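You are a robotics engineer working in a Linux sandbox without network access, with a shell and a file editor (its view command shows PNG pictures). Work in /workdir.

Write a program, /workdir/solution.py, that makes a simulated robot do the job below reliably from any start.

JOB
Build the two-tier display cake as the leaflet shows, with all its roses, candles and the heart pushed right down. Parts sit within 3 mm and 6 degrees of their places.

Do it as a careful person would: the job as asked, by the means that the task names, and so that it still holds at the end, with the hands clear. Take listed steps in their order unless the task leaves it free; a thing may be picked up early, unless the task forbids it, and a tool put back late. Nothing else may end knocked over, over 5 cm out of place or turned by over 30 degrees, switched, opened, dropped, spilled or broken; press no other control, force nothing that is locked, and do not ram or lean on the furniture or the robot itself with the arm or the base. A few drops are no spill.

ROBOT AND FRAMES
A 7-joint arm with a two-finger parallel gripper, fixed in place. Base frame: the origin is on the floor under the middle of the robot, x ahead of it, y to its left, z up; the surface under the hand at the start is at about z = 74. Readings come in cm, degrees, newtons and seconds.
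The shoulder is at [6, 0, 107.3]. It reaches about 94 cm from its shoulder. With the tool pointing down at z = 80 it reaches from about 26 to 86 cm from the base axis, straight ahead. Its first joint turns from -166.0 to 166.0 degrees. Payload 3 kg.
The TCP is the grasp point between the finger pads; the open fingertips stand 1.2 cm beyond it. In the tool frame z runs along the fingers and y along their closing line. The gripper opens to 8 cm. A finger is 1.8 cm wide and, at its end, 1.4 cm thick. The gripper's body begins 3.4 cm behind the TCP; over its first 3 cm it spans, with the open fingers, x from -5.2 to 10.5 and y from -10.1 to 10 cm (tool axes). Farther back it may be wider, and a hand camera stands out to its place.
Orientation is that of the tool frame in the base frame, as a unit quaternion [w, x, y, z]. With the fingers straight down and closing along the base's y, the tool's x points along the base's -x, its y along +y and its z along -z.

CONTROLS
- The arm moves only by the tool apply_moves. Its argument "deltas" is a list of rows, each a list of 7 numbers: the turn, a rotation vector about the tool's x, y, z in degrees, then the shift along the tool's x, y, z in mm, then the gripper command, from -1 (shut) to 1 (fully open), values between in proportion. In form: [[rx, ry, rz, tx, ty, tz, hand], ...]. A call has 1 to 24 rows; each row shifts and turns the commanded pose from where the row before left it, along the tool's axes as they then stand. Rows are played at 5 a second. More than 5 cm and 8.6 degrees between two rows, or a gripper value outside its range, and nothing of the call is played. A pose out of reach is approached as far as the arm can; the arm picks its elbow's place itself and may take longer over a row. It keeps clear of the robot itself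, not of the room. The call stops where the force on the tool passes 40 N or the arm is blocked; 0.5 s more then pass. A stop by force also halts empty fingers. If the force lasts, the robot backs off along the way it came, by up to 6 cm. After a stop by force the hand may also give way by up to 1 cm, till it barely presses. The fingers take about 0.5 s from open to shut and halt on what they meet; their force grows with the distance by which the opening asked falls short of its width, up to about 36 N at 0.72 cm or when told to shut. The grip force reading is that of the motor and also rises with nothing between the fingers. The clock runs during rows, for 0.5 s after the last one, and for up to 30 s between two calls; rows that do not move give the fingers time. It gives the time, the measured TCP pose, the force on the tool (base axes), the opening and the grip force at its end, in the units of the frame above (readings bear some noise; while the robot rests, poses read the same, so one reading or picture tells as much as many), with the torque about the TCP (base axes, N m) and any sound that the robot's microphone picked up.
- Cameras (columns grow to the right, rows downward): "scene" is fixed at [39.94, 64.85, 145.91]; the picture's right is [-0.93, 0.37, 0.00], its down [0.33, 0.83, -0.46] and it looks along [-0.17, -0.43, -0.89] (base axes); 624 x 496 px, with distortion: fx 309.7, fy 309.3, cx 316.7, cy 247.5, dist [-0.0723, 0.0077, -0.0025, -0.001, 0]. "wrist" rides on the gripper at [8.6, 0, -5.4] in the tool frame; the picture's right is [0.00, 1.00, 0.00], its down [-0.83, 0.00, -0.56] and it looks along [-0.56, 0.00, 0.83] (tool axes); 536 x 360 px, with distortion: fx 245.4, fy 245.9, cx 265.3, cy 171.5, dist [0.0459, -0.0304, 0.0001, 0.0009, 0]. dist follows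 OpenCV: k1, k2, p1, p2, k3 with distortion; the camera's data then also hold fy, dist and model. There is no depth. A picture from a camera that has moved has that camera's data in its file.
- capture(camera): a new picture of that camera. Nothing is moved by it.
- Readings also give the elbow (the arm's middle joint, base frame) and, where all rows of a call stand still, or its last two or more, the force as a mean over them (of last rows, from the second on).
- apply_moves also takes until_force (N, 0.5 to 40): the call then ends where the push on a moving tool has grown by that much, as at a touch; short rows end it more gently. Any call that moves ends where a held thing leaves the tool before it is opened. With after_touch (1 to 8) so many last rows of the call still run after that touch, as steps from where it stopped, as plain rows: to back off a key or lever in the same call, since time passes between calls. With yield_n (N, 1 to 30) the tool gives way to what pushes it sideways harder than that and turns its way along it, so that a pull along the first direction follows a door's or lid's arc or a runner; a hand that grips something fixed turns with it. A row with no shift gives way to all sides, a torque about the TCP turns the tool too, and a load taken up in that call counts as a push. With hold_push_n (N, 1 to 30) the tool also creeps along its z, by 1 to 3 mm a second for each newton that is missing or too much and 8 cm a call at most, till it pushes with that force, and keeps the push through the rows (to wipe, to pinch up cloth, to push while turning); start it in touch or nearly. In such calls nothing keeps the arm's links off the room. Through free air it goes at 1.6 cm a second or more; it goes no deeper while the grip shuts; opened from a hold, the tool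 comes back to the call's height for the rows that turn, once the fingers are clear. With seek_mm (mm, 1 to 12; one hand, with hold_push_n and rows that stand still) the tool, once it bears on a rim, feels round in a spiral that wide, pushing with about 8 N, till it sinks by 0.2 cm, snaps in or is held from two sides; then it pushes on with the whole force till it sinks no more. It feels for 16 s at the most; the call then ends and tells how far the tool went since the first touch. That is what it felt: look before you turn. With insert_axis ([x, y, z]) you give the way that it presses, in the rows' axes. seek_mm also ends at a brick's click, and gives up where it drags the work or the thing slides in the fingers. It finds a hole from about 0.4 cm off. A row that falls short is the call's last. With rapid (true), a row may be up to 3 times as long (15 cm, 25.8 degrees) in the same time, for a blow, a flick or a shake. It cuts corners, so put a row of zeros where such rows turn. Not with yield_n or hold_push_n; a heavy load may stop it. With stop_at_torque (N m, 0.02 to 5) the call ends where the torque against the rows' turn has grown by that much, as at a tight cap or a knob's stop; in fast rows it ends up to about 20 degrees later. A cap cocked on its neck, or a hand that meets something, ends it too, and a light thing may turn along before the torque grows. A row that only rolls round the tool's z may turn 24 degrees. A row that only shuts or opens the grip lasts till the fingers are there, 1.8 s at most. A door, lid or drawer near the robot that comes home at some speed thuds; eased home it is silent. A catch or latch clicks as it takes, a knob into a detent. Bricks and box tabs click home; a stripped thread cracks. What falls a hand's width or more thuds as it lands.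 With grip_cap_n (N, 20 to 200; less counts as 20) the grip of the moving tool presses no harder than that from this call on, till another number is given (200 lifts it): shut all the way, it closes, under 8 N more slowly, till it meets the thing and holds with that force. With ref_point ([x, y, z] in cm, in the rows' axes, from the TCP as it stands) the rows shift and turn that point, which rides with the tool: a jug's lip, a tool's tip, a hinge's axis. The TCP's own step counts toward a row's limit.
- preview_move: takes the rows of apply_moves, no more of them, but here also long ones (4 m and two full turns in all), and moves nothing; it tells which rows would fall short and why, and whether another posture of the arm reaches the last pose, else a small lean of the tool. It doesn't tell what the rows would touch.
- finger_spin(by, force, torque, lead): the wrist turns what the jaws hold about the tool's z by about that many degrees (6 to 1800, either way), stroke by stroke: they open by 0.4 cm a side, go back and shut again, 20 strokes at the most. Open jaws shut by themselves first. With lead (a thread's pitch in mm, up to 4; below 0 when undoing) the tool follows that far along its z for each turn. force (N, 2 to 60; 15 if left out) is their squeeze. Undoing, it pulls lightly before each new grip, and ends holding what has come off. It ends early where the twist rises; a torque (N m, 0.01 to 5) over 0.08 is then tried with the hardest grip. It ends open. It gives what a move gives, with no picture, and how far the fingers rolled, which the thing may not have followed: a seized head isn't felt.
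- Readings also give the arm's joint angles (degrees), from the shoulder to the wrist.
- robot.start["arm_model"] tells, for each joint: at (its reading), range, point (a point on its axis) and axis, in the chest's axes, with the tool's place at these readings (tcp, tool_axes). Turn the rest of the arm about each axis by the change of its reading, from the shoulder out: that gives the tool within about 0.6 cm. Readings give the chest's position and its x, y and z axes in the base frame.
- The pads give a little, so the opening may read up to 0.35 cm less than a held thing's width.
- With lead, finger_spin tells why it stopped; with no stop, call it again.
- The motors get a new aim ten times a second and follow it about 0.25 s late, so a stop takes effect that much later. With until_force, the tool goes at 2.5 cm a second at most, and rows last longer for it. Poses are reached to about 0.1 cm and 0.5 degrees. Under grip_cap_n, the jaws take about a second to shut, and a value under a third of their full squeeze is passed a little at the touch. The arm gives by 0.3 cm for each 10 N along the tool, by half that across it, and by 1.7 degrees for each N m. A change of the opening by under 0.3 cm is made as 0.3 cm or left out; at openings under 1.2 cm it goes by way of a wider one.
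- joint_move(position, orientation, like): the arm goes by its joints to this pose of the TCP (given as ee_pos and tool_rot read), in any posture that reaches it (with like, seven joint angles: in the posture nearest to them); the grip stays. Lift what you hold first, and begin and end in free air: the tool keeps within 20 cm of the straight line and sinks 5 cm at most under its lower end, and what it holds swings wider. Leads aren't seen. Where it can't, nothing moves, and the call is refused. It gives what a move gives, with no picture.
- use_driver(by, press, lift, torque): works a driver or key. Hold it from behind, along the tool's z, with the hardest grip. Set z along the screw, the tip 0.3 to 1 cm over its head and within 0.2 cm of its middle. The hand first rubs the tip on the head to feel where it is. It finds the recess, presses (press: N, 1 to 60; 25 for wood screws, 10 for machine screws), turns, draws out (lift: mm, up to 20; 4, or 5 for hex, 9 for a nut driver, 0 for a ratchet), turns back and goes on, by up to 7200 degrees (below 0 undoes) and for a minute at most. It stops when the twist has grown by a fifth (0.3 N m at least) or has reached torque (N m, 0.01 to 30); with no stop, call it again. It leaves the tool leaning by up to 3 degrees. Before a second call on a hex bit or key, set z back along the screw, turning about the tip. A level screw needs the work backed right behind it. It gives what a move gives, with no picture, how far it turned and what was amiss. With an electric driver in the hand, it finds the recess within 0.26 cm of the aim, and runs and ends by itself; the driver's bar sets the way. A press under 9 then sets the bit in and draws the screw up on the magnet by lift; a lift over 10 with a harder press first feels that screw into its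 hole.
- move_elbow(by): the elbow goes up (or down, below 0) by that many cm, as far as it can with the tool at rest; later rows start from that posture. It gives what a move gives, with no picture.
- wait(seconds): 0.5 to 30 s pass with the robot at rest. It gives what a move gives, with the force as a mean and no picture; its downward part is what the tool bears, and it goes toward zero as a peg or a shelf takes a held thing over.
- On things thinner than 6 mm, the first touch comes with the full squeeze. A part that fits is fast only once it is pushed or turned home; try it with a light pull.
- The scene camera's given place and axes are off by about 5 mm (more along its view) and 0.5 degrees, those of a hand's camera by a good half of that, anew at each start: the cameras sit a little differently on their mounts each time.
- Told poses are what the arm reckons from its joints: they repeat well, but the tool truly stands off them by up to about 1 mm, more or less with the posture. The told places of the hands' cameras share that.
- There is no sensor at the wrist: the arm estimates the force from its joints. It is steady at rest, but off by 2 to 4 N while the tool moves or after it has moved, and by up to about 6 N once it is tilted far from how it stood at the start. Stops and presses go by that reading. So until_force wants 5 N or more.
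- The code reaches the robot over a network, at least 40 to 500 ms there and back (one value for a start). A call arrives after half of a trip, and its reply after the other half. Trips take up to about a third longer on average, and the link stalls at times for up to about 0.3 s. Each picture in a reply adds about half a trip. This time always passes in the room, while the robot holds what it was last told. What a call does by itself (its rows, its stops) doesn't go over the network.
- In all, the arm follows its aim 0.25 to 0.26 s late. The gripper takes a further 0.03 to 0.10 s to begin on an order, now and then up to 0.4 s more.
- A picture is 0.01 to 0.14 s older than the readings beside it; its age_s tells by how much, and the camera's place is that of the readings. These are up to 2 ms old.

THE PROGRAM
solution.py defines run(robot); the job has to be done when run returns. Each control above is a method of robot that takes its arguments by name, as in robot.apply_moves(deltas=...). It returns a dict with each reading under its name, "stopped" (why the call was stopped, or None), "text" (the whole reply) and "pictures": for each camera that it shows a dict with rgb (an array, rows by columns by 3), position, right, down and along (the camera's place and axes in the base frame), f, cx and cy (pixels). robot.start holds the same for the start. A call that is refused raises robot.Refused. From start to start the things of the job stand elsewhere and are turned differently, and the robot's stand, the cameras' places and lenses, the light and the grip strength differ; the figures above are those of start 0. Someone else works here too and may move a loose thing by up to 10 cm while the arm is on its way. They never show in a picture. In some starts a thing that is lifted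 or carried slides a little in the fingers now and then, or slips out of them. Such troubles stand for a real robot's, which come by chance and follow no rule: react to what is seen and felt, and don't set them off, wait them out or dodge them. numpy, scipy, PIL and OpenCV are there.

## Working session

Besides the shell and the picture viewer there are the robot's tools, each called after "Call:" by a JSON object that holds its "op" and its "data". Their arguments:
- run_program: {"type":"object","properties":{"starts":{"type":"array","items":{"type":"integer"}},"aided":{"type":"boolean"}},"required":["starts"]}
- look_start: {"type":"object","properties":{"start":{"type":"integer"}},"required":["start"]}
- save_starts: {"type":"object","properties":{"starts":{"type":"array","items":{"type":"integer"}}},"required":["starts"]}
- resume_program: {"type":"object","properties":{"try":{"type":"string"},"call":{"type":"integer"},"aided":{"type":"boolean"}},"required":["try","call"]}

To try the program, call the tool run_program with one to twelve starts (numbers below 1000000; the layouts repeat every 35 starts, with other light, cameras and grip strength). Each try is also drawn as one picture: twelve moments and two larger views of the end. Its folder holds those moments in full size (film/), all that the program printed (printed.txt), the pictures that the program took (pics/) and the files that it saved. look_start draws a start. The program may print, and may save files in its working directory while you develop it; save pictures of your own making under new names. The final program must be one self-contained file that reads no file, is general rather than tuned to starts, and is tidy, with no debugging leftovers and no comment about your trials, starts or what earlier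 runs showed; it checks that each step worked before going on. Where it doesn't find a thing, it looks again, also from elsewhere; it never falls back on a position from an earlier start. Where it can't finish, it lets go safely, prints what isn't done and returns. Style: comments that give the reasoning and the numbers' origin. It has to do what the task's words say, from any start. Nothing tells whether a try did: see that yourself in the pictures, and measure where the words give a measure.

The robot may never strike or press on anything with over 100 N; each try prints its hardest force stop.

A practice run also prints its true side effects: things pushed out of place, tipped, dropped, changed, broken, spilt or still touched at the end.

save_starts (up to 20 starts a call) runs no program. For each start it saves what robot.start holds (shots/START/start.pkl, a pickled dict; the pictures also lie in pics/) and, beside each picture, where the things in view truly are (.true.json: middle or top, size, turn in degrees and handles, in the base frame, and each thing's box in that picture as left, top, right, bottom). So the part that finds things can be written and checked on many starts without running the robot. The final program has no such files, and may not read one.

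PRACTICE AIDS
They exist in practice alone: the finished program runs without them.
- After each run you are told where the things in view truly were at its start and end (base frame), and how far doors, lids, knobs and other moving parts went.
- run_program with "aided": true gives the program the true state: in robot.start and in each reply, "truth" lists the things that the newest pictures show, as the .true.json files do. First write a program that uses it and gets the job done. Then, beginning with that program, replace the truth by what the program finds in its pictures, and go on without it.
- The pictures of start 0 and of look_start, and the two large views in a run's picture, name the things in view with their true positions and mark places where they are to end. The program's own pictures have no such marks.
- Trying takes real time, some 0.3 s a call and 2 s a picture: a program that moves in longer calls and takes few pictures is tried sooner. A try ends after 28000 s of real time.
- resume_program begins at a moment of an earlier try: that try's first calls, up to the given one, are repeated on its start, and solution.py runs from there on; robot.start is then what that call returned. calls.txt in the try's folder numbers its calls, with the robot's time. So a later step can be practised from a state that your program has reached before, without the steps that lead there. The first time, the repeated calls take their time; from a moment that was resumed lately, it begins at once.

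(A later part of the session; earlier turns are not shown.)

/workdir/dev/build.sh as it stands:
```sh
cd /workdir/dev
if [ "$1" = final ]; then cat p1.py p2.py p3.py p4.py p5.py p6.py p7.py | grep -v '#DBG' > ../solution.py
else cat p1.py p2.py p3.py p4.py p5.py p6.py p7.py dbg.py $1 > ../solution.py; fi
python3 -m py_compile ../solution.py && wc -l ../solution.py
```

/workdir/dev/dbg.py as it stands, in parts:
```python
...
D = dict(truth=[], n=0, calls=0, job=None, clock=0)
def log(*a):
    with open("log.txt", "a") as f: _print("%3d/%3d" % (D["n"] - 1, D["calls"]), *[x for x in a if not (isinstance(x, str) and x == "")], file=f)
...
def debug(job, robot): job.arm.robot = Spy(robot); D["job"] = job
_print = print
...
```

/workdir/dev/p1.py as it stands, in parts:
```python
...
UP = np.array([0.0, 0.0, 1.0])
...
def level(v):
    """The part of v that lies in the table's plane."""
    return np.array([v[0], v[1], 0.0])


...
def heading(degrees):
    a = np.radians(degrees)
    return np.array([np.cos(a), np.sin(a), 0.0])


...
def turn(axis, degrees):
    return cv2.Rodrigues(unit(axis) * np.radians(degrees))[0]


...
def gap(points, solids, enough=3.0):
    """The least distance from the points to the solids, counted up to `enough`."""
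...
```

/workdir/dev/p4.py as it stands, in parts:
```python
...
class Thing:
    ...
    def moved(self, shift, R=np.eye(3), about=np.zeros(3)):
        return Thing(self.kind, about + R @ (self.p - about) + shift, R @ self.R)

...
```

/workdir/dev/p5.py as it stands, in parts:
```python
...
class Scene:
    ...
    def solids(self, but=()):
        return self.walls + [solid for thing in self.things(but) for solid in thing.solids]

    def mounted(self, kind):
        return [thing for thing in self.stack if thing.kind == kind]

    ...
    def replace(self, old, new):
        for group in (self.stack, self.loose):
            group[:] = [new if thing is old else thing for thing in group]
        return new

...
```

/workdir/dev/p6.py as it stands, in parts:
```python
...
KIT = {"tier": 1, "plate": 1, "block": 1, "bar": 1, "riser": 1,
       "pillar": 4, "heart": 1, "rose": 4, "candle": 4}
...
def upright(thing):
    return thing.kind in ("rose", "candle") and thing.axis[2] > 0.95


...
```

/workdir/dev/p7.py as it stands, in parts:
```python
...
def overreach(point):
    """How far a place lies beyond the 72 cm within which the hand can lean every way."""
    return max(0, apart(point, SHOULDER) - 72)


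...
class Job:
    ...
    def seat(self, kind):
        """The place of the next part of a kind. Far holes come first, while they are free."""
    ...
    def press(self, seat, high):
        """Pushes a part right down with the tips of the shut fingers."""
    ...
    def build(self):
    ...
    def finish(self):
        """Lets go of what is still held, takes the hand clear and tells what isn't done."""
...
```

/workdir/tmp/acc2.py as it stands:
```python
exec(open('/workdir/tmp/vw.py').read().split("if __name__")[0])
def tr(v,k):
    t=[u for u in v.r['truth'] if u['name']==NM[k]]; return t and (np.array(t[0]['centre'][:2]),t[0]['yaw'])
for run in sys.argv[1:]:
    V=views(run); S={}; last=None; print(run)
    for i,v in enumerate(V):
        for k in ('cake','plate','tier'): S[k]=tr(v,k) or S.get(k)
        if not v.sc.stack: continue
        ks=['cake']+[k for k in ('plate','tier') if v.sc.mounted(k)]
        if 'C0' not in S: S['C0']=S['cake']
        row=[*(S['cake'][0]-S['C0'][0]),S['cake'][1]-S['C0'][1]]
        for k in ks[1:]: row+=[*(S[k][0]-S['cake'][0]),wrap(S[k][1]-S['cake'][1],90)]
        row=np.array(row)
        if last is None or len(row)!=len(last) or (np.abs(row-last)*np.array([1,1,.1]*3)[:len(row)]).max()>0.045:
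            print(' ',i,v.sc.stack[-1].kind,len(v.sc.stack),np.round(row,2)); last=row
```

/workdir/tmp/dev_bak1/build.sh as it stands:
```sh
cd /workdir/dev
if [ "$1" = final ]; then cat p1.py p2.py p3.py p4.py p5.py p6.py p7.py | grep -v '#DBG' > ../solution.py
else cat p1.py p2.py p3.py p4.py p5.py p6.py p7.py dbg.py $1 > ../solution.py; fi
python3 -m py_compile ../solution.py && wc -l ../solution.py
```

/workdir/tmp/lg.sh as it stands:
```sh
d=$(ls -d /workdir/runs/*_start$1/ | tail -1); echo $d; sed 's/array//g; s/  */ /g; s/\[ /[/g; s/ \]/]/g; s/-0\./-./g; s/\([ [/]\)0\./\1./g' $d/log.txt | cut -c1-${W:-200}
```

```bash
cd /workdir; grep -h 'SETBACK' runs/0[3-5]*/log.txt | sed 's/.*SETBACK //' | cut -c1-60 | sort | uniq -c | sort -rn | head -30; cat dev/x9.py; cat dev/p6.py | sed -n 1,470p
```

```text
    304 can't multiply sequence by non-int of type 'numpy.bool'
     62 the tier is not where it was
     22 no plate is to be seen
     19 the hand can't get at the pillar
     15 there is no free way to [31.  5. 81.]
     15 the pillar is not where it was
     13 the hand can't get at the rose
     13 the hand can't get at the plate
     12 no heart is to be seen
      7 the plate is not where it was
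      5 dropped plate
      4 the arm was stopped: stopped in row 7: the held thing left t
      4 the arm can't swing there
      4 dropped candle
      3 the heart is not where it was
      3 the bar has been moved
      3 no rose is to be seen
      3 dropped tier
      3 dropped heart
      2 the rose is not where it was
      2 the cake's holes are not found
      2 no tier is to be seen
      2 no candle is to be seen
      2 dropped rose
      2 dropped pillar
      1 there is no free way to [ 71. -30.  95.]
      1 there is no free way to [ 63. -34.  93.]
      1 the rose has turned in the fingers
      1 the plate does not sit in its place
      1 the plate does not go in

def _run(robot):
    job = Job(robot); debug(job, robot); arm, scene = job.arm, job.scene
    rng = np.random.default_rng(int(np.asarray(robot.start["pictures"]["scene"]["rgb"]).sum()))
    todo = {k: (int(rng.integers(KIT[k])), str(rng.choice(["high", "low", "off"]))) for k in map(str, rng.choice(LEAFLET_ORDER, 3, replace=False))}
    _print("DROPS", todo); lower = job.lower
    def faulty(seat, offset):
        k = seat.kind
        if k in todo and not job.borrowed(k) and len(scene.mounted(k)) == todo[k][0]:
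            how = todo.pop(k)[1]; p, R = pose_for(seat, scene.held)
            if how != "high": arm.glide(p + UP * (HANDLING[k].depth + 1.0) + (how == "off") * 0.8 * heading(rng.uniform(0, 360)), R, pace=0.5)
            log("INJECT", k, how); arm.set_opening(arm.width + 0.8); arm.play([[0] * 6] * 5)
            job.holding = lambda: job.__dict__.pop("holding") and False
            raise Setback("dropped " + k)
        return lower(seat, offset)
    job.lower = faulty
    job.build(); job.finish()


# --------------------------------------------------------------------------------------
# Finding out what stands where
# --------------------------------------------------------------------------------------

# What is sought on the table, and how many. Big things come first: they hide the small.
KIT = {"tier": 1, "plate": 1, "block": 1, "bar": 1, "riser": 1,
       "pillar": 4, "heart": 1, "rose": 4, "candle": 4}
LEAFLET_ORDER = ("rose", "pillar", "plate", "tier", "heart", "candle")
HOLDERS = ("block", "bar", "riser")


def convincing(fit, enough=0.87):
    """Two thirds of the outline on edges and the right colours; nearly all, for white on white."""
    return fit.support + 1.25 * np.clip(fit.contrast, 0, 0.2) > enough


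def upright(thing):
    return thing.kind in ("rose", "candle") and thing.axis[2] > 0.95


def overlap(thing, others, pieces=None):
    """Whether a thing would take up the same space as another, judged by so many pieces."""
    def within(a, b):
        return gap(np.array([body.mean(0) for body in a.bodies[:pieces]]), b.solids) < -0.1

    return any(within(thing, other) or within(other, thing) for other in others)


def hole_marks(thing, view, turns=range(-16, 17, 2)):
    """The holes that a view shows (own frame) and their pixels: they tell a round thing's turn."""
    view, (height, holes, bores) = view.in_frame_of(thing), HOLES[thing.kind]
    holes, pixels = sight_holes(view, UP * height, 0.0, holes, bores, 0.8, turns)[:2]
    return (spot_points(view, holes + UP * height), pixels) if len(holes) else None


def find_leaflet(views, cake):
    """The leaflet leans back, by about 27 degrees, behind the cake and square to its holes."""
    covered = [view.shadow(cake.bodies, 2) for view in views]
    sheet = Sheet(cake.p, 48, 0.5, cake.R)
    maps, seen = blend(sheet, views, covered, ["white"])
    best = (0.15, None)
    for away in AXES:
        along, across = sheet.x * away[0] + sheet.y * away[1], sheet.x * away[1] - sheet.y * away[0]
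        strip = seen & (np.abs(across) < 18)
        for foot in np.arange(14, 42, 0.5):
            before, behind = (maps["white"][strip & (np.abs(along - foot - by) < 1.6)]
                              for by in (-1.7, 1.7))
            if min(len(before), len(behind)) > 60 and behind.mean() - before.mean() > best[0]:
                R = cake.R @ frame(UP, np.cross(away, UP)) @ turn([1, 0, 0], -27)
                best = (behind.mean() - before.mean(), Thing("leaflet", cake.point(away * foot), R))
    if best[1] is None:
        return None
    return Fit(best[1], views, np.array([4, 0.7, 0.05, 1.5, 0.2, 5]), cake.solids,
               (12, 8, 4, 2, 2), frame(UP, best[1].R[:, 0]), best[1].p).thing


def wall(cake, side, distance):
    away = side * cake.R[:, 0]
    return Box(cake.p + away * (distance + 50), frame(UP, away), (100, 500, 500))


def find_walls(views, cake):
    """Side walls: a long straight line at which the dark table gives way to something light."""
    walls, feet = [], np.arange(24, 86)
    for side in (1, -1):
        points = cake.point([[(side * foot, y, 0) for y in range(-35, 36)] for foot in feet])
        steps = False
        for view in views:
            pixels = view.project(points)
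            light = np.where(view.shows(pixels), view.read(view.rgb.mean(2), pixels), np.nan)
            steps = steps | (np.minimum(light[4:-3], light[7:]) > 1.25 * light[:-7])
        # 28 cm of it at least: no round or loose thing has so long an edge.
        foot = np.argmax(steps.sum(1))
        if steps[foot].sum() >= 28:
            walls.append(wall(cake, side, feet[foot]))
    return walls


class Eyes:
    """Takes the pictures and keeps the scene up to date with them."""

    def __init__(self, arm, pilot, scene):
        self.arm, self.pilot, self.scene = arm, pilot, scene
        self.mount, self.gains = np.zeros(6), np.ones(3)
        self.vanished = []  # parts as they were last known
        self.doubted = []  # places at which a neighbour was missed: one new survey settles each
        self.side_walls = []

    def look(self, past_load=False):
        arm = self.arm
        picture = arm.robot.capture(camera="wrist")["pictures"]["wrist"]
        view = View(picture, self.mount, self.gains)
        view.hide_fingers(arm.p, arm.R, arm.width)
        if past_load and self.scene.held:
            view.hidden |= view.shadow(self.scene.held.moved(arm.p, arm.R).bodies, 5)
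        keep(self, picture, view)  #DBG
        return view

    def look_at(self, target, distance, slants=(0, 15, 30), avoid=(), wide=None):
        for extra in (0, 4, 9, 16):
            pose = self.pilot.viewpoint(target, distance + extra, slants, avoid, wide)
            if pose:
                self.pilot.travel(*pose)
                return self.look(past_load=True)
        raise Setback("no place to look at %s from" % np.round(target))

    def overview(self, places, distance=44):
        """Views from above places that are given across and beyond the cake."""
        views, cake = [], self.scene.cake
        for across, beyond in places:
            target = cake.point([across, beyond, 0])
            try:
                views.append(self.look_at(target, distance, wide=cake.R[:, 0]))
            except Setback:
                # Some of these places may be out of reach; a stop, though, is for the job.
                self.arm.must(not self.arm.stopped)
        if not views:
            raise Setback("the hand can't get high over the table")
        return views

    def set_cake(self, centre, yaw):
        """The cake's frame has its y along the row of holes that leads away from the robot."""
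        toward = self.scene.fixtures[0].R[:, 1] if self.scene.fixtures else centre - SHOULDER
        yaw = azimuth(toward) - 90 + wrap(yaw - azimuth(toward), 90)
        self.scene.stack = [Thing("cake", at_height(centre, TABLE), turn(UP, yaw))]

    def fixed_view(self):
        return View(self.arm.robot.capture(camera="scene")["pictures"]["scene"])

    def find_cake(self, views):
        """Takes the cake from the best of some views, in which six of its eight holes must show."""
        spot, score = max(map(spot_cake, views), key=lambda found: found[1])
        ahead = azimuth(spot[0] if score > 3.5 else self.arm.p)
        for side in (0, 35, -35, 70, -70):
            if score > 5.5:
                break
            # The room is not known yet: the hand stays near the base, and its camera looks out.
            out = heading(ahead + side)
            p, R = at_height(SHOULDER + 33 * out, TABLE + 40), frame(-UP, -out)
            if best_posture(p, R) is not None:
                self.pilot.travel(p, R, best_posture(p, R))
                spot, score = max(map(spot_cake, (self.look(), self.fixed_view())),
                                  key=lambda found: found[1])
        if score <= 5.5:
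            raise Setback("the cake is not seen")
        self.set_cake(*spot)

    def get_bearings(self):
        """Finds the cake, the leaflet and the walls, and calibrates the hand camera."""
        arm, scene = self.arm, self.scene
        fixed = self.fixed_view()
        scene.walls = [Can(fixed.place - 2 * UP, fixed.place + 10 * UP, 6)]
        self.find_cake([fixed, self.look()])
        # Until the walls have been seen, the arm keeps to the width that the kit is spread over.
        scene.walls += [wall(scene.cake, side, 54) for side in (1, -1)]
        views = self.overview([(0, -4)])
        self.find_cake(views)
        leaflet = find_leaflet(views, scene.cake)
        scene.fixtures = [leaflet] if leaflet else []
        view = self.look_at(scene.cake.point(UP * CAKE_HEIGHT), 22)
        self.find_cake([view])
        # The cake's bare middle is the grey card: in plain light it reads (200, 188, 166).
        top = scene.cake.point(UP * CAKE_HEIGHT)
        cream = np.median(Sheet(top, 2.5, 0.25).draw(view, view.rgb)[0], (0, 1)) / self.gains
        gains = np.array([200, 188, 166]) / cream
        self.gains = gains / gains.mean() * np.clip(gains.mean(), 0.85, 1.25)
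        # Four views, the hand rolled a quarter turn between them, tell mount from place.
        p, R = top + 9 * UP, frame(-UP, SHOULDER - top)
        R = R @ turn(UP, 100 - best_posture(p, R)[6])
        self.pilot.travel(p, R, best_posture(p, R))
        views = [self.look()]
        for _ in range(3):
            arm.must(arm.glide(p, arm.R @ turn(UP, -90), turn_pace=20))
            views.append(self.look())
        self.mount, centre, yaw, miss = calibrate(views, top, scene.cake.yaw)
        log("cal", self.mount[:3], centre, yaw, miss, "gains", gains, "leaflet", leaflet and (scene.cake.R.T @ (leaflet.p - scene.cake.p), angle_between(leaflet.axis, UP)))  #DBG
        if miss > 0.8:
            self.mount = np.zeros(6)
            raise Setback("the views of the cake don't agree")
        self.set_cake(centre, yaw)

    # ---- the loose things ---------------------------------------------------------------

    def missing(self, kind):
        scene = self.scene
        have = scene.mounted(kind) + scene.lying_about(kind)
        return KIT[kind] - len(have) - bool(scene.held and scene.held.kind == kind)

    def adopt(self, fits, pieces=None):
        """Adds the best of some fits to the scene, as far as such things are missing."""
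        log(" ", fits and fits[0].thing.kind, " ".join("%.2f/%.2f" % (f.support, f.contrast) for f in fits))  #DBG
        for fit in sorted(filter(convincing, fits), key=lambda fit: -fit.merit):
            thing = fit.thing
            if self.missing(thing.kind) > 0 and not overlap(thing, self.scene.things(), pieces) \
                    and thing.corners[:, 2].min() > TABLE - 0.5:
                self.scene.loose.append(thing)

    def find(self, kind, views, known):
        """Adds the things of a kind that the views show where they were, or on the table."""
        scene = self.scene
        self.adopt([Fit(thing, views, ON_SURFACE, scene.solids()) for thing in known
                    if thing.kind == kind and self.missing(kind) > 0])
        if self.missing(kind) > 0:
            # The robot's own white base is in the pictures, too.
            guesses = [guess for guess in search(kind, views, scene.things(), scene.cake.p, 64)
                       if np.linalg.norm(guess.p[:2]) > 24]
            spans = WIDE if kind in HOLDERS else NEAR
            self.adopt([Fit(guess, views, ON_SURFACE, scene.solids(), spans)
                        for guess in guesses[:3 * self.missing(kind) + 3]])

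    def find_standing(self, views):
        """Adds the roses and candles that stand in the block's holes."""
        scene = self.scene
        for block in scene.lying_about("block"):
            fits = [max((Fit(Thing(kind, site), views, STANDING, scene.solids())
                         for kind in ("rose", "candle")), key=lambda fit: fit.merit)
                    for site in block.point(BLOCK_SITES)]
            log("  sites", " ".join("%s%.2f/%.2f" % (f.thing.kind[0], f.support, f.contrast) for f in fits))  #DBG
            for fit in sorted(filter(convincing, fits), key=lambda fit: -fit.merit):
                if self.missing(fit.thing.kind) > 0:
                    scene.loose.append(fit.thing)

    def survey(self):
        """Looks over the whole table, and again from nearer places while a part is missing."""
        scene, views, known = self.scene, [], self.scene.loose
        for places, distance in (([(0, -4), (-28, -4), (26, -6)], 44),
                                 ([(14, 13), (-14, 13), (-36, 6), (-18, -22), (18, -22)], 34)):
            views += self.overview(places, distance)
            self.track_cake(views)
            # What fell on the cake shows too little from up here: only a close look strikes it off.
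            scene.loose = [thing for thing in known if thing.middle[2] > CAKE_TOP]
            for kind in KIT:
                self.find(kind, views, known)
                if kind == "block":
                    self.find_standing(views)
                if kind == "riser" and self.missing(kind):
                    # It is hidden under the plate.
                    scene.loose += [Thing(kind, at_height(plate.p, TABLE))
                                    for plate in scene.lying_about("plate")
                                    if TABLE + 1 < plate.p[2] < TABLE + 5]
            self.side_walls = self.side_walls or find_walls(views, scene.cake)
            scene.walls[1:] = self.side_walls or scene.walls[1:]
            log("walls", [(scene.cake.R.T @ (w.centre - 50 * w.axes[:, 0] - scene.cake.p))[:2] for w in scene.walls[1:]])  #DBG
            log("survey missing", {k: self.missing(k) for k in KIT if self.missing(k)}, [(t.kind, *np.round(scene.cake.R.T @ (t.middle - scene.cake.p)).astype(int).tolist()) for t in scene.loose])  #DBG
            if not any(self.missing(kind) for kind in LEAFLET_ORDER):
                break
        self.vanished += [thing for thing in known if not overlap(thing, scene.loose)]

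    def hunt(self, kind, place, guesses=()):
        """Looks from three sides for a part near a place: it may lie on or against something."""
        scene, views = self.scene, []
        heights = {"block": 3, "bar": 3, **{name: HOLES[name][0] for name in HOLES}}
        tops = sorted(thing.p[2] + heights[thing.kind] for thing in scene.things()
                      if thing.kind in heights and apart(thing.middle, place) < 12)
        middle = (max(tops, default=TABLE) - TABLE) / 2
        for slants in ((0, 15, 30), (30, 40, 20), (30, 40, 20)):
            views.append(self.look_at(at_height(place, TABLE + middle), 27 + middle, slants,
                                      [view.place for view in views]))
        guesses = list(guesses)
        for surface in [TABLE, TABLE + 1.5] + tops:
            guesses += search(kind, views, scene.things(), place, 16, surface, 0.12)[:2]
        if kind == "rose":
            # Its round head tells little of how it lies.
            ways = [np.eye(3)] + [frame(heading(a) + 0.5 * UP) for a in range(0, 360, 45)]
            guesses += [Thing(kind, guess.point(UP * 3.3) - 3.3 * R[:, 2], R)
                        for guess in guesses[::2] for R in ways]
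        else:
            guesses += [guess.moved(0, turn(heading(guess.yaw), by), guess.middle)
                        for guess in guesses for by in (-30, 30)]
        fits = [Fit(guess, views, ANY_POSE, scene.solids(), (14, 10) + WIDE) for guess in guesses]
        # Only its main piece has to be free: its spike may have gone into a hole.
        self.adopt(sorted(fits, key=lambda fit: -fit.merit)[:5], pieces=1)
        log("hunt", kind, place, "missing", self.missing(kind), [(t.middle, err(t)) for t in scene.lying_about(kind)[-1:]])  #DBG

    def find_again(self, part, guesses=()):
        """Finds a part that fell or was laid down: it may have rolled."""
        self.vanished.append(part)
        self.hunt(part.kind, part.middle, [part, *guesses])
        if self.missing(part.kind):
            self.survey()
        return self.scene.nearest(part)

    def seek(self, kind):
        """The last resort: close looks where such a part was, on the cake, and all round it."""
        scene = self.scene
        places = [thing.middle for thing in self.vanished[::-1] if thing.kind == kind][:3]
        places += [thing.p for thing in scene.lying_about("block") + [scene.cake]]
        places += [scene.cake.p + 24 * heading(a) for a in range(0, 360, 45)]
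        for place in places:
            try:
                self.hunt(kind, place)
            except Setback:
                self.arm.must(not self.arm.stopped)
            if scene.lying_about(kind):
                return
        raise Setback("no %s is to be seen" % kind)

    def refit(self, thing, views, slack, but=None):
        """A known thing fitted anew. On the white plate, the tier shows best by its holes."""
        marks = hole_marks(thing, views[0]) if thing in self.scene.mounted("tier") else None
        return Fit(thing, views, slack, self.scene.solids((thing, but)), WIDE, marks=marks)

    def confirm(self, thing, views, by_holes=True):
        """A loose part as near views show it, unless hidden; a setback if it isn't there."""
        spin = 0.4 if abs(thing.axis[2]) < 0.95 or thing.kind == "block" else 0.001
        slack = STANDING if upright(thing) else ON_SURFACE * [0.4, 0.4, 1, 1, 1, spin]
        fit = self.refit(thing, views, slack)
        log("  confirm", thing.kind, "%.2f/%.2f/%d" % (fit.support, fit.contrast, fit.count), fit.thing.middle - thing.middle, err(fit.thing))  #DBG
        if fit.count < 12:
            return thing
        # The tier's holes are checked as well, so that half of its outline will do.
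        if not (convincing(fit) or thing.kind == "tier" and by_holes and fit.support > 0.45):
            if thing.middle[2] > CAKE_TOP and thing in self.scene.loose:
                self.scene.loose.remove(thing)
                self.vanished.append(thing)
            raise Setback("the %s is not where it was" % thing.kind)
        seen = self.by_holes(fit.thing, views[-1]) if by_holes else fit.thing
        return self.scene.replace(thing, seen)

    def by_holes(self, thing, view):
        """The plate's and the tier's turn show only in their holes, which also place them best."""
        if thing.kind not in HOLES:
            return thing
        view, (height, holes, bores) = view.in_frame_of(thing), HOLES[thing.kind]
        turns = range(-45, 45, 2)
        holes, pixels, _, yaw = sight_holes(view, UP * height, 0.0, holes, bores, 0.6, turns)
        if len(holes) < (2 if thing.kind == "plate" else 4):
            raise Setback("the %s's holes are not seen" % thing.kind)
        # The plate's rim is a better mark of its middle than its two to four holes.
        anchor = 200 if thing.kind == "plate" else 0

        def misses(x):
            return [*hole_misses(view, holes, pixels, at_height(x, height), x[2]), *anchor * x[:2]]

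        fit = least_squares(misses, [0, 0, yaw])
        log("    holes", len(holes), fit.x, "rms %.2f" % np.sqrt(np.mean(fit.fun ** 2)))  #DBG
        return Thing(thing.kind, thing.point(level(fit.x)), thing.R @ turn(UP, fit.x[2]))

    def inspect(self, part):
        """A loose part as a close look shows it."""
        scene = self.scene
        top = at_height(part.middle, part.corners[:, 2].max())
        view = self.look_at(top, 19, (25, 35, 15) if part.kind == "candle" else (0, 15, 30))
        if part.kind == "pillar":
            # End for end, a pillar looks much the same from afar: its collars change places.
            turned = part.moved(0, turn(UP, 180), part.point(UP * 4.96))
            fits = [self.refit(guess, [view], ON_SURFACE * 0.4, part) for guess in (part, turned)]
            part = scene.replace(part, max(fits, key=lambda fit: fit.merit).thing)
            log("  ends", ["%.2f" % f.merit for f in fits])  #DBG
        part = self.confirm(part, [view])
        self.check_neighbours(part, view)
        return part

    def check_neighbours(self, part, view):
        """Measures the things within the hand's sweep anew; a setback if one has been moved."""
        for other in self.scene.loose:
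            # The riser hides under the plate, and what stands in the block goes with that.
            if other is part or other.kind == "riser" or upright(other) \
                    or dist(other.middle, part.middle) > 22:
                continue
            fit = self.refit(other, [view], ON_SURFACE * [0.2, 0.2, 1, 1, 1, 0.2])
            if fit.count < 40 or any(dist(other.middle, place) < 1 for place in self.doubted):
                continue
            if not convincing(fit, 0.6) or dist(fit.thing.middle, other.middle) > 1.5:
                log("  neighbour", other.kind, "%.2f/%.2f/%d" % (fit.support, fit.contrast, fit.count), err(other))  #DBG
                self.doubted.append(other.middle)
                raise Setback("the %s has been moved" % other.kind)
            if convincing(fit):
                self.scene.replace(other, fit.thing)

    # ---- the cake and what stands on it -------------------------------------------------

    def track_cake(self, views):
        """Follows the cake, by its outline, if someone has moved it. Tells whether so."""
        scene = self.scene
        others = [thing for thing in scene.things() if thing not in scene.stack]
        screens = [solid for thing in scene.things((scene.cake,)) for solid in thing.solids]
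        slack = ON_SURFACE * [1, 1, 1, 1, 1, 0.01]
        fit = Fit(scene.cake, views, slack, screens)
        log("  cake %.2f/%.2f/%d" % (fit.support, fit.contrast, fit.count), fit.thing.p - scene.cake.p)  #DBG
        if fit.support < 0.6:
            guesses = search("cake", views, others, scene.cake.p, 14)[:3]
            fits = [fit] + [Fit(guess, views, slack) for guess in guesses]
            fit = max(fits, key=lambda fit: fit.merit)
        moved = fit.support > 0.45 and dist(fit.thing.p, scene.cake.p) > 0.7
        if moved:
            scene.move_stack(fit.thing.p - scene.cake.p)
        return moved

    def landmarks(self, view, turns):
        """Pairs of where marks on the top of the stack were thought to be and are seen."""
        scene = self.scene
        for plate in scene.mounted("plate"):
            if not scene.mounted("tier"):
                fit = Fit(plate, [view], np.array([0.5, 0.5, 0.02, 0.2, 0.2, 0.1]))
                log("  plate %.2f/%.2f/%d" % (fit.support, fit.contrast, fit.count))  #DBG
                return [(plate.p, fit.thing.p)] if fit.support > 0.6 else []
        base = (scene.mounted("tier") or [scene.cake])[0]
        height, holes, bores = HOLES[base.kind]
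        top, pairs = base.point(UP * height), []
        parts = [thing for thing in scene.stack if abs(thing.p[2] + 2.5 - top[2]) < 1]
        free = np.array([all(apart(part.p, mouth) > 1 for part in parts)
                         for mouth in base.point(holes)])
        if free.any():
            sights = sight_holes(view, top, base.yaw, holes[free], bores[free], 0.8, turns)
            for hole, pixel in zip(*sights[:2]):
                mouth = base.point(hole + UP * height)
                depth = spot_points(view, mouth[None])[0, 2]
                pairs.append((mouth, view.on_level(pixel, depth)[0]))
        if len(pairs) < 2 + (base is scene.cake):
            # Most holes are filled by now: the roses serve instead, or the candles and the rim.
            on_tier = [base] + scene.mounted("candle")
            for thing in scene.mounted("rose") if base is scene.cake else on_tier:
                fit = Fit(thing, [view], STANDING * [1, 1, 1, 0.1, 0.1, 1], scene.solids([thing]))
                if fit.support > 0.6:
                    pairs.append((thing.p, fit.thing.p))
        return pairs

    def locate_stack(self):
        """Measures, from straight above, where the top of the stack is now."""
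        scene, used, turns, carried = self.scene, [], range(-4, 5, 2), False
        for _ in range(4):
            base = (scene.mounted("tier") or scene.mounted("plate") or [scene.cake])[0]
            # From 14 cm the plate's rim stands out beyond the cake's, against the dark table.
            distance = {"cake": 22, "plate": 14, "tier": 17}[base.kind]
            view = self.look_at(base.point(UP * HOLES[base.kind][0]), distance, avoid=used)
            if base.kind != "plate" and self.track_cake([view]):
                self.turn_stack(view)
                carried = True
                continue
            pairs = self.landmarks(view, turns)
            if pairs:
                thought, seen = (np.array(side)[:, :2] for side in zip(*pairs))
                a, b = thought - thought.mean(0), seen - seen.mean(0)
                # The 3 cm squared keep the turn as it was where there is but one mark.
                by = np.arctan2((a[:, 0] * b[:, 1] - a[:, 1] * b[:, 0]).sum(), (a * b).sum() + 3)
                log("  stack", len(pairs), seen.mean(0) - thought.mean(0), "turn %.2f" % np.degrees(by), "res %.2f" % np.abs(b - a @ about_z(by)[:2, :2].T).max())  #DBG
                if np.abs(b - a @ about_z(by)[:2, :2].T).max() < 0.25:
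                    # A small shift is the top's own, within its play; the cake is far heavier.
                    shift = seen.mean(0) - thought.mean(0)
                    whole = carried or np.linalg.norm(shift) > 0.4
                    scene.move_stack(shift, np.degrees(by), at_height(thought.mean(0), 0),
                                     0 if whole else scene.stack.index(base))
                    return
            used.append(view.place)
            carried |= self.track_cake(self.overview([(0, -4)]))
        raise Setback("the cake's holes are not found")

    def turn_stack(self, view):
        """After the cake was moved: the turn that puts its roses on red, else its holes on dark."""
        scene = self.scene
        base = (scene.mounted("tier") or [scene.cake])[0]
        if base is scene.cake and scene.mounted("rose"):
            heads = np.vstack([rose.bodies[0] for rose in scene.mounted("rose")]) - base.p
            by = max(range(-44, 45), key=lambda by: view.read(
                view.classes["red"], view.project(base.p + heads @ turn(UP, by).T)).sum())
        else:
            height, holes, bores = HOLES[base.kind]
            by = lock_holes(view, view.rgb.mean(2), base.point(UP * height), base.yaw, holes, bores,
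                            1.0, range(-44, 45, 2))[1] - base.yaw
        scene.move_stack(np.zeros(3), by, base.p)
```

```bash
cd /workdir; cat > dev/x10.py <<'EOF'

def _run(robot):
    job = Job(robot); debug(job, robot); arm, scene, eyes = job.arm, job.scene, job.eyes
    rng = np.random.default_rng(int(np.asarray(robot.start["pictures"]["scene"]["rgb"]).sum()))
    todo = {k: int(rng.integers(KIT[k])) for k in ("rose", "candle", "plate", "tier")}
    presses = {k: int(rng.integers(KIT[k])) + 1 for k in ("rose", "pillar", "heart", "candle")}
    inspect, sits = eyes.inspect, job.sits
    def faulty(part):
        part = inspect(part); k = part.kind
        if k in todo and len(scene.mounted(k)) == todo[k]:
            group = [part] + [t for t in scene.loose if t is not part and (k in ("rose", "candle") and (t.kind == "block" or upright(t)) or k == "plate" and t.kind == "riser")]
            for _ in range(200):
                by, a = rng.uniform(3, 9) * heading(rng.uniform(0, 360)), rng.uniform(-20, 20)
                new = [t.moved(by, turn(UP, a), level(part.p)) for t in group]
                if min(gap(t.corners, scene.solids(group)) for t in new) > 2 and overreach(new[0].p) < 4:
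                    todo.pop(k); log("INJECT", k, by, a)
                    for t, n in zip(group, new): scene.replace(t, n)
                    return new[0]
        return part
    def pressing(seat):
        if presses.get(seat.kind) == len(scene.mounted(seat.kind)):
            presses.pop(seat.kind); n = D["calls"]; job.press(seat, 0.3); log("PRESS", seat.kind, D["calls"] - n)
        return sits(seat)
    eyes.inspect, job.sits = faulty, pressing
    job.build(); job.finish(); _print("left", todo, presses)
EOF
bash dev/build.sh x10.py
```

```text
2736 ../solution.py
```

Call:
{"op": "run_program", "data": {"starts": [93,94,95,96], "aided": true}}

```text
start 93: the program ran to its end; ended at 1327 s after 714 calls; force stops 0; side effects: none; picture: runs/054_start93/film.png
truly, at the start (base frame, cm): cake pillar middle [40.7, 37.5, 75.1], turned -99.0 degrees; sugar rose middle [50.6, -12.2, 76.7], turned -76.0 degrees; cake pillar middle [47.0, 45.1, 75.1], turned 133.0 degrees; sugar rose middle [51.8, -17.2, 76.7], turned -76.0 degrees; cake pillar middle [78.8, 8.6, 75.4], turned 115.0 degrees; sugar rose middle [53.1, -22.3, 76.7], turned -76.0 degrees; cake pillar middle [44.4, 22.5, 75.1], turned 54.0 degrees; sugar rose middle [55.6, -10.9, 76.7], turned -76.0 degrees; separator plate middle [69.9, 40.1, 77.6], turned -66.0 degrees; top tier middle [75.3, 23.8, 76.7], turned -90.0 degrees; heart topper middle [78.1, -7.4, 74.6], turned -138.0 degrees; cake candle middle [56.9, -16.0, 78.9], turned -76.0 degrees; cake candle middle [58.2, -21.0, 78.9], turned -76.0 degrees; cake candle middle [60.6, -9.6, 78.9], turned -76.0 degrees; cake candle middle [61.9, -14.7, 78.9], turned -76.0 degrees; decoration block middle [56.9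, -16.0, 75.5], turned -76.0 degrees
truly, at the end (base frame, cm): cake pillar middle [68.1, 2.6, 83.9], turned -122.0 degrees; sugar rose middle [71.5, 7.0, 81.9], turned 123.0 degrees; sugar rose middle [63.7, -0.8, 81.9], turned 125.0 degrees; cake pillar middle [59.3, 11.4, 83.9], turned -140.0 degrees; sugar rose middle [63.6, 14.8, 81.9], turned 114.0 degrees; cake pillar middle [59.2, 2.6, 83.9], turned 151.0 degrees; sugar rose middle [55.9, 7.0, 81.9], turned 124.0 degrees; separator plate middle [63.8, 7.0, 87.8], turned 180.0 degrees; top tier middle [63.7, 7.0, 90.3], turned -180.0 degrees; heart topper middle [63.7, 7.0, 95.5], turned 90.0 degrees; cake candle middle [66.1, 4.6, 95.0], turned 104.0 degrees; cake candle middle [61.3, 4.5, 95.0], turned -36.0 degrees; cake candle middle [61.3, 9.3, 95.0], turned 125.0 degrees; cake candle middle [66.1, 9.4, 95.0], turned -14.0 degrees; display cake middle [63.6, 7.0, 78.1], turned -90.0 degrees; decoration block middle [56.8, -16.0, 75.5], turned -76.0 degrees
The cake is built. | 1x the rose is not where it was. | 1x the candle is not where it was. | 1x the plate is not where it was. | 1x the tier is not where it was.
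left {} {}
VERDICT ro4 0.05 t0 | pi3 0.08 t0 | pl1 0.14 t0 y-0 | ti1 0.06 t0 y-0 | he1 0.04 t0 y-0 | ca4 0.10 t0

start 94: the program ran to its end; ended at 1736 s after 866 calls; force stops 0; side effects: none; picture: runs/054_start94/film.png
truly, at the start (base frame, cm): cake pillar middle [37.9, 22.4, 75.1], turned 12.0 degrees; sugar rose middle [47.0, -20.9, 76.7], turned -57.0 degrees; cake pillar middle [60.3, 18.0, 75.1], turned 179.0 degrees; sugar rose middle [49.9, -25.2, 76.7], turned -57.0 degrees; cake pillar middle [43.7, 13.2, 75.1], turned 96.0 degrees; sugar rose middle [52.7, -29.6, 76.7], turned -57.0 degrees; cake pillar middle [45.8, 36.4, 75.1], turned -153.0 degrees; sugar rose middle [51.4, -18.0, 76.7], turned -57.0 degrees; separator plate middle [68.7, 35.0, 77.6], turned -69.0 degrees; top tier middle [75.3, 18.8, 76.7], turned -90.0 degrees; heart topper middle [79.4, -6.1, 74.6], turned 10.0 degrees; cake candle middle [54.2, -22.4, 78.9], turned -57.0 degrees; cake candle middle [57.1, -26.7, 78.9], turned -57.0 degrees; cake candle middle [55.8, -15.2, 78.9], turned -57.0 degrees; cake candle middle [58.6, -19.5, 78.9], turned -57.0 degrees; pillar block middle [54.6, 26.5, 75.5], turned -90.0 degrees
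truly, at the end (base frame, cm): cake pillar middle [59.3, 6.4, 83.9], turned 40.0 degrees; sugar rose middle [63.7, 9.8, 81.9], turned 152.0 degrees; cake pillar middle [59.3, -2.4, 83.9], turned 169.0 degrees; sugar rose middle [55.9, 2.0, 81.9], turned 44.0 degrees; cake pillar middle [68.0, -2.4, 83.9], turned -124.0 degrees; sugar rose middle [63.6, -5.8, 81.9], turned -47.0 degrees; separator plate middle [63.8, 2.0, 87.8], turned 180.0 degrees; top tier middle [63.8, 2.1, 90.3], turned -178.0 degrees; heart topper middle [63.8, 2.1, 95.5], turned 90.0 degrees; cake candle middle [61.5, -0.3, 95.0], turned 43.0 degrees; cake candle middle [61.3, 4.5, 95.0], turned 113.0 degrees; cake candle middle [66.2, 4.5, 95.0], turned -168.0 degrees; cake candle middle [66.2, -0.2, 95.0], turned -15.0 degrees; display cake middle [63.6, 2.0, 78.1], turned -90.0 degrees; pillar block middle [54.6, 26.5, 75.5], turned -90.0 degrees; decoration block middle [54.2, -22.3, 75.5], turned -57.0 degrees
The cake is built. | 1x the rose is not where it was. | 1x the candle is not where it was. | 1x the plate is not where it was. | 1x the tier is not where it was. | 2x the arm was stopped: stopped in row 12:  | 2x the arm was stopped: stopped in row 11: 
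left {} {}
VERDICT ro3 0.05 t0 | pi3 0.05 t0 | pl1 0.14 t0 y0 | ti1 0.18 t0 y2 | he1 0.18 t0 y0 | ca4 0.26 t0

start 95: the program ran to its end; ended at 1439 s after 722 calls; force stops 0; side effects: none; picture: runs/054_start95/film.png
truly, at the start (base frame, cm): cake pillar middle [38.4, 29.5, 75.1], turned -55.0 degrees; sugar rose middle [53.2, -29.9, 76.7], turned -66.0 degrees; cake pillar middle [46.9, 32.2, 75.1], turned 180.0 degrees; sugar rose middle [55.3, -34.7, 76.7], turned -66.0 degrees; cake pillar middle [51.3, 42.5, 75.1], turned -49.0 degrees; sugar rose middle [57.4, -39.5, 76.7], turned -66.0 degrees; cake pillar middle [79.4, -4.9, 75.1], turned 59.0 degrees; sugar rose middle [58.0, -27.8, 76.7], turned -66.0 degrees; separator plate middle [70.7, 31.1, 77.6], turned -93.0 degrees; top tier middle [75.0, 14.2, 76.7], turned -86.0 degrees; heart topper middle [72.4, -30.3, 74.6], turned 119.0 degrees; cake candle middle [60.1, -32.6, 78.9], turned -66.0 degrees; cake candle middle [62.2, -37.4, 78.9], turned -66.0 degrees; cake candle middle [62.8, -25.8, 78.9], turned -66.0 degrees; cake candle middle [64.8, -30.5, 78.9], turned -66.0 degrees; display cake middle [63.6, -3.0, 78.1], turned -90.0 degrees
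truly, at the end (base frame, cm): cake pillar middle [59.3, -7.4, 83.9], turned 162.0 degrees; cake pillar middle [68.0, -7.4, 83.9], turned -149.0 degrees; sugar rose middle [63.6, -10.8, 81.9], turned -47.0 degrees; cake pillar middle [59.2, 1.3, 83.9], turned -9.0 degrees; sugar rose middle [55.8, -3.0, 81.9], turned 177.0 degrees; separator plate middle [63.7, -3.1, 87.8], turned -180.0 degrees; top tier middle [63.6, -3.2, 90.3], turned 179.0 degrees; heart topper middle [63.6, -3.1, 95.5], turned 90.0 degrees; cake candle middle [66.0, -5.6, 95.0], turned -89.0 degrees; cake candle middle [61.2, -5.5, 95.0], turned -17.0 degrees; cake candle middle [66.1, -0.9, 95.0], turned 13.0 degrees; cake candle middle [61.3, -0.6, 95.0], turned 114.0 degrees; display cake middle [63.6, -3.0, 78.1], turned -90.0 degrees; pillar block middle [54.6, 21.5, 75.5], turned -90.0 degrees
The cake is built. | 1x the rose is not where it was. | 1x the rose has turned in the fingers. | 1x the plate is not where it was. | 1x the tier is not where it was. | 1x the candle is not where it was.
left {} {}
VERDICT ro2 0.04 t0 | pi3 0.07 t0 | pl1 0.13 t0 y-0 | ti1 0.20 t0 y-1 | he1 0.09 t0 y-0 | ca4 0.31 t0

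start 96: the program ran to its end; ended at 1151 s after 639 calls; force stops 0; side effects: none; picture: runs/054_start96/film.png
truly, at the start (base frame, cm): cake pillar middle [28.2, 44.6, 75.1], turned 131.0 degrees; sugar rose middle [60.7, 21.6, 76.7], turned -26.0 degrees; cake pillar middle [31.1, 52.8, 75.1], turned 45.0 degrees; sugar rose middle [65.4, 19.3, 76.7], turned -26.0 degrees; cake pillar middle [21.7, 57.9, 75.1], turned 128.0 degrees; sugar rose middle [70.1, 17.1, 76.7], turned -26.0 degrees; cake pillar middle [35.5, 38.3, 75.1], turned -115.0 degrees; sugar rose middle [63.0, 26.3, 76.7], turned -26.0 degrees; separator plate middle [42.3, 79.3, 77.6], turned -43.0 degrees; top tier middle [48.7, 63.4, 76.7], turned -61.0 degrees; heart topper middle [78.5, 35.2, 74.6], turned 177.0 degrees; cake candle middle [67.7, 24.0, 78.9], turned -26.0 degrees; cake candle middle [72.4, 21.7, 78.9], turned -26.0 degrees; cake candle middle [65.3, 30.9, 78.9], turned -26.0 degrees; cake candle middle [69.9, 28.7, 78.9], turned -26.0 degrees; display cake middle [57.7, 46.4, 78.1], turned -45.0 degrees
truly, at the end (base frame, cm): cake pillar middle [57.8, 52.6, 83.9], turned 85.0 degrees; sugar rose middle [63.3, 51.9, 81.9], turned -82.0 degrees; cake pillar middle [51.6, 46.4, 83.9], turned -174.0 degrees; sugar rose middle [63.2, 40.8, 81.9], turned -12.0 degrees; sugar rose middle [52.2, 51.9, 81.9], turned -161.0 degrees; cake pillar middle [57.7, 40.2, 83.9], turned 180.0 degrees; sugar rose middle [52.1, 40.8, 81.9], turned -2.0 degrees; separator plate middle [57.7, 46.4, 87.8], turned -45.0 degrees; top tier middle [57.8, 46.4, 90.3], turned -46.0 degrees; heart topper middle [57.8, 46.4, 95.5], turned 134.0 degrees; cake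 candle middle [57.8, 43.0, 95.0], turned -12.0 degrees; cake candle middle [54.4, 46.5, 95.0], turned 179.0 degrees; cake candle middle [57.9, 49.9, 95.0], turned -103.0 degrees; cake candle middle [61.3, 46.3, 95.0], turned -93.0 degrees; display cake middle [57.7, 46.4, 78.1], turned -45.0 degrees; decoration block middle [67.7, 24.0, 75.5], turned -26.0 degrees
The cake is built. | 1x the rose is not where it was. | 1x the fingers missed the pillar. | 1x the tier is not where it was. | 1x the candle is not where it was. | 1x the arm was stopped: stopped in row 12: 
left {'plate': 0} {}
VERDICT ro4 0.11 t0 | pi3 0.08 t0 | pl1 0.04 t0 y0 | ti1 0.09 t0 y-1 | he1 0.08 t0 y-1 | ca4 0.21 t0
```

```bash
cd /workdir; bash tmp/lg.sh 94 | grep -B3 -A1 'SETBACK the arm was' | cut -c1-190 | head -30; echo; bash tmp/lg.sh 96 | grep -B4 -A1 'SETBACK the arm was\|SETBACK the fingers' | cut -c1-190; echo;  bash tmp/lg.sh 95 | grep -B8 -A6 'SETBACK the rose has' | cut -c1-190
```

```text
128/587 confirm heart .96/.60/167 [.03 .01 -.] e[.11 .05 .13] t93/93 y0.3
128/587 pick cost .8 lean 47 tilt 46 camz .72
129/592 confirm heart .77/.68/208 [.01 -.03 -.01] e[.12 .03 .12] t93/93 y0.2
129/593 SETBACK the arm was stopped: stopped in row 12: the force on the tool changed by as much as was asked; the commanded pose now lies on the row's line, as far along as the tool got
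132/603 cake .81/.53/454 [-.15 .05 .01]
--
133/605 confirm heart .83/.78/163 [.07 -.01 .] e[.12 .03 .13] t93/93 y-.1
133/605 pick cost 3.8 lean 47 tilt 46 camz .72
134/608 confirm heart .82/.72/208 [.03 .01 -.01] e[.15 .05 .12] t93/93 y0.1
134/609 SETBACK the arm was stopped: stopped in row 11: the force on the tool changed by as much as was asked; the commanded pose now lies on the row's line, as far along as the tool got
137/619 cake .80/.53/453 [-.15 .01 .01]
--
138/621 confirm heart .82/.74/164 [.06 .01 .] e[.13 .01 .12] t93/93 y-.1
138/621 pick cost 1.5 lean 63 tilt 30 camz -.50
139/625 confirm heart .70/.55/223 [-.05 .11 -.02] e[.08 .11 .1] t93/93 y0.1
139/626 SETBACK the arm was stopped: stopped in row 12: the force on the tool changed by as much as was asked; the commanded pose now lies on the row's line, as far along as the tool got
142/637 cake .80/.53/454 [-.12 .04 .01]
--
143/639 confirm heart .90/.79/164 [.03 .02 -.] e[.12 .04 .1] t93/93 y0.1
143/639 pick cost 6.8 lean 47 tilt 46 camz .72
144/642 confirm heart .80/.70/197 [-.03 .04 -.] e[.1 .08 .1] t93/93 y0.2
144/643 SETBACK the arm was stopped: stopped in row 11: the force on the tool changed by as much as was asked; the commanded pose now lies on the row's line, as far along as the tool got
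147/653 cake .79/.54/452 [-.14 .01 .01]

 40/183 confirm pillar 1.00/.72/131 [. -. -.] e[.09 -.04 .01] t90/90 y-.4
 40/183 pick cost 1.0 lean 50 tilt 40 camz .64
 41/186 confirm pillar 1.00/.66/177 [. .02 -.] e[.1 -.02 .] t90/90 y-.4
 41/191 grip w .00 [.06 .06 .06] [.9 1.68 -.28]
 41/192 SETBACK the fingers missed the pillar
 44/201 cake .80/.62/506 [.04 -.03 -.]
--
119/625 seated .97/.62/73 [.02 .03 .12] askew .8 | seat e[-.05 -.09 .03] t0/0
120/629 cake .99/.77/75 [.05 -.06 -.]
120/629 stack 5 [.14 .03] turn -1.20 res .06
120/629 centre [-.14 -.1 .] [.14 .06 13.63] e[.07 .04 .08] t0/0 y-.3 e[.04 -.03 -4.1] t0/0
120/633 SETBACK the arm was stopped: stopped in row 12: the force on the tool changed by as much as was asked; the commanded pose now lies on the row's line, as far along as the tool got

 31/127 confirm rose 1.00/.29/77 [-. -.05 .] e[.04 -.01 .02] t0/0
 31/132 grip w 2.41 [.04 -.09 -.02] [.66 .14 -.12]
 32/136 cake .99/.69/131 [.02 -.06 -.]
 32/136 stack 4 [.02 -.07] turn -.02 res .01
 33/138 in hand kept .82 wide .82 px 1.7 tip [-.04 -.07 -.04] ang .4 | was e[.01 .08 .07] t0/3 fit e[-.03 .03 .02] t0/3
 33/138 place cost .0
 33/143 lowered [. .] True first 2.24 high 2.24 [1.8 1.7 .6] w 2.41
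 34/145 felt .00: .93 tip [.36 -.22 .05] | was e[.03 .07 .05] t0/3 fit e[.16 -.04 .06] t7/3
 34/145 SETBACK the rose has turned in the fingers
 35/148 cake .99/.67/130 [-.03 .09 -.]
 35/148 stack 4 [-.05 .06] turn .03 res .02
 36/150 in hand kept .78 wide .87 px 6.5 tip [-.5 .01 .04] ang 6.1 | was e[.17 -.06 .07] t0/7 fit e[-.11 -.06 .15] t6/7
 36/150 place cost .0
 36/153 lowered [. .] True first 2.27 high 2.27 [1. .6 1.2] w 2.41
 37/155 felt .00: .83 tip [.14 -. .] | was e[.11 -.08 .03] t0/6 fit e[.18 -.08 .02] t2/6
```

```bash
cd /workdir; export OMP_NUM_THREADS=1; python3 tmp/acc2.py 054_start95 054_start94 | head -40; bash tmp/lg.sh 95 | sed -n '/fetch plate/,$p' | grep -E 'stack|seated|centre|lowered|PRESS' | cut -c1-170 | tail -42
```

```text
054_start95
  1 cake 1 [0. 0. 0.]
  96 plate 10 [0.  0.  0.  0.1 0.  0. ]
  108 tier 11 [ 0.   0.   0.   0.1  0.   0.   0.1 -0.1  0. ]
  118 heart 12 [0.  0.  0.  0.1 0.  0.  0.  0.  0. ]
  134 candle 14 [ 0.   0.   0.   0.1 -0.1  0.  -0.1 -0.2  0. ]
  139 candle 15 [ 0.   0.   0.   0.1 -0.1  0.   0.  -0.2  0. ]
  144 candle 16 [ 0.   0.   0.   0.1 -0.1  0.   0.  -0.2 -1. ]
054_start94
  1 cake 1 [0. 0. 0.]
  89 plate 10 [0.  0.  0.  0.2 0.  0. ]
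  101 tier 11 [0.  0.  0.  0.2 0.  0.  0.2 0.1 0. ]
  125 tier 11 [ 0.   0.   0.   0.  -0.2  0.   0.  -0.2  1. ]
  157 heart 12 [0.  0.  0.  0.2 0.  0.  0.3 0.1 1. ]
  163 candle 13 [0.  0.  0.  0.2 0.  0.  0.2 0.1 1. ]
  168 candle 14 [0.  0.  0.  0.2 0.  0.  0.1 0.1 1. ]
  173 candle 15 [0.  0.  0.  0.2 0.  0.  0.2 0.1 1. ]
  178 candle 16 [0.  0.  0.  0.2 0.  0.  0.3 0.1 1. ]
  180 candle 16 [0.  0.  0.  0.2 0.  0.  0.2 0.1 2. ]
 86/417 stack 4 [.02 -.04] turn -.09 res .02
 92/435 stack 4 [-.01 .06] turn .03 res .03
 95/456 lowered [-. .] True first -.00 high -.00 [.2 .9 2.1] w 2.49
 96/459 seated .97/.70/135 [.07 .08 .04] askew .8 | seat e[-.03 -.04 .03] t0/0 y-.0
 98/463 stack 1 [.08 .06] turn .00 res .00
104/478 stack 1 [.04 -.01] turn .00 res .00
107/498 lowered [. -.] True first .14 high .14 [2.2 1.4 .9] w 4.81
108/501 seated .90/.27/120 [.07 -.06 .11] askew .9 | seat e[-.01 .07 .08] t0/0 y-.0
116/547 stack 5 [-.03 -.08] turn .01 res .01
117/559 lowered [. .] True first -.01 high -.02 [.7 -1.2 1.8] w .41
118/569 PRESS heart 7
119/570 seated .99/.47/117 [-.06 .06 -.03] askew 1.6 | seat e[.17 -.04 -.02] t0/0 y-1.0
122/587 stack 2 [-.07 .02] turn .37 res .03
123/597 lowered [. .] True first .04 high .06 [-.2 1.1 2.] w 1.04
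123/604 PRESS candle 5
124/605 seated .96/.69/54 [. .02 -.06] askew .3 | seat e[.06 -.04 .03] t0/0
132/637 stack 3 [.02 -.03] turn -.36 res .06
133/648 lowered [. .] True first -.00 high -.00 [.3 -.4 1.3] w 1.04
134/651 seated .93/.75/45 [.07 -.13 -.22] askew 1.1 | seat e[.07 .15 .03] t0/0
137/669 stack 4 [-.1 -.19] turn -.73 res .06
138/680 lowered [. .] True first .06 high .05 [.2 -.9 1.1] w 1.04
139/683 seated .95/.74/85 [.04 -.15 -.17] askew .5 | seat e[.07 .16 .03] t0/0
142/701 stack 4 [-.07 -.22] turn -.08 res .07
143/710 lowered [-. .] True first .02 high .02 [1.2 -1. 1.9] w 1.04
144/713 seated .85/.69/47 [.07 . -.17] askew 1.2 | seat e[-.03 -.04 .03] t0/0
145/717 stack 5 [. -.11] turn -.77 res .06
145/717 centre [-.03 .08 .] [-.03 -.14 13.63] e[.04 .02 .08] t0/0 y-.5 e[.07 -.04 -4.1] t0/0
```

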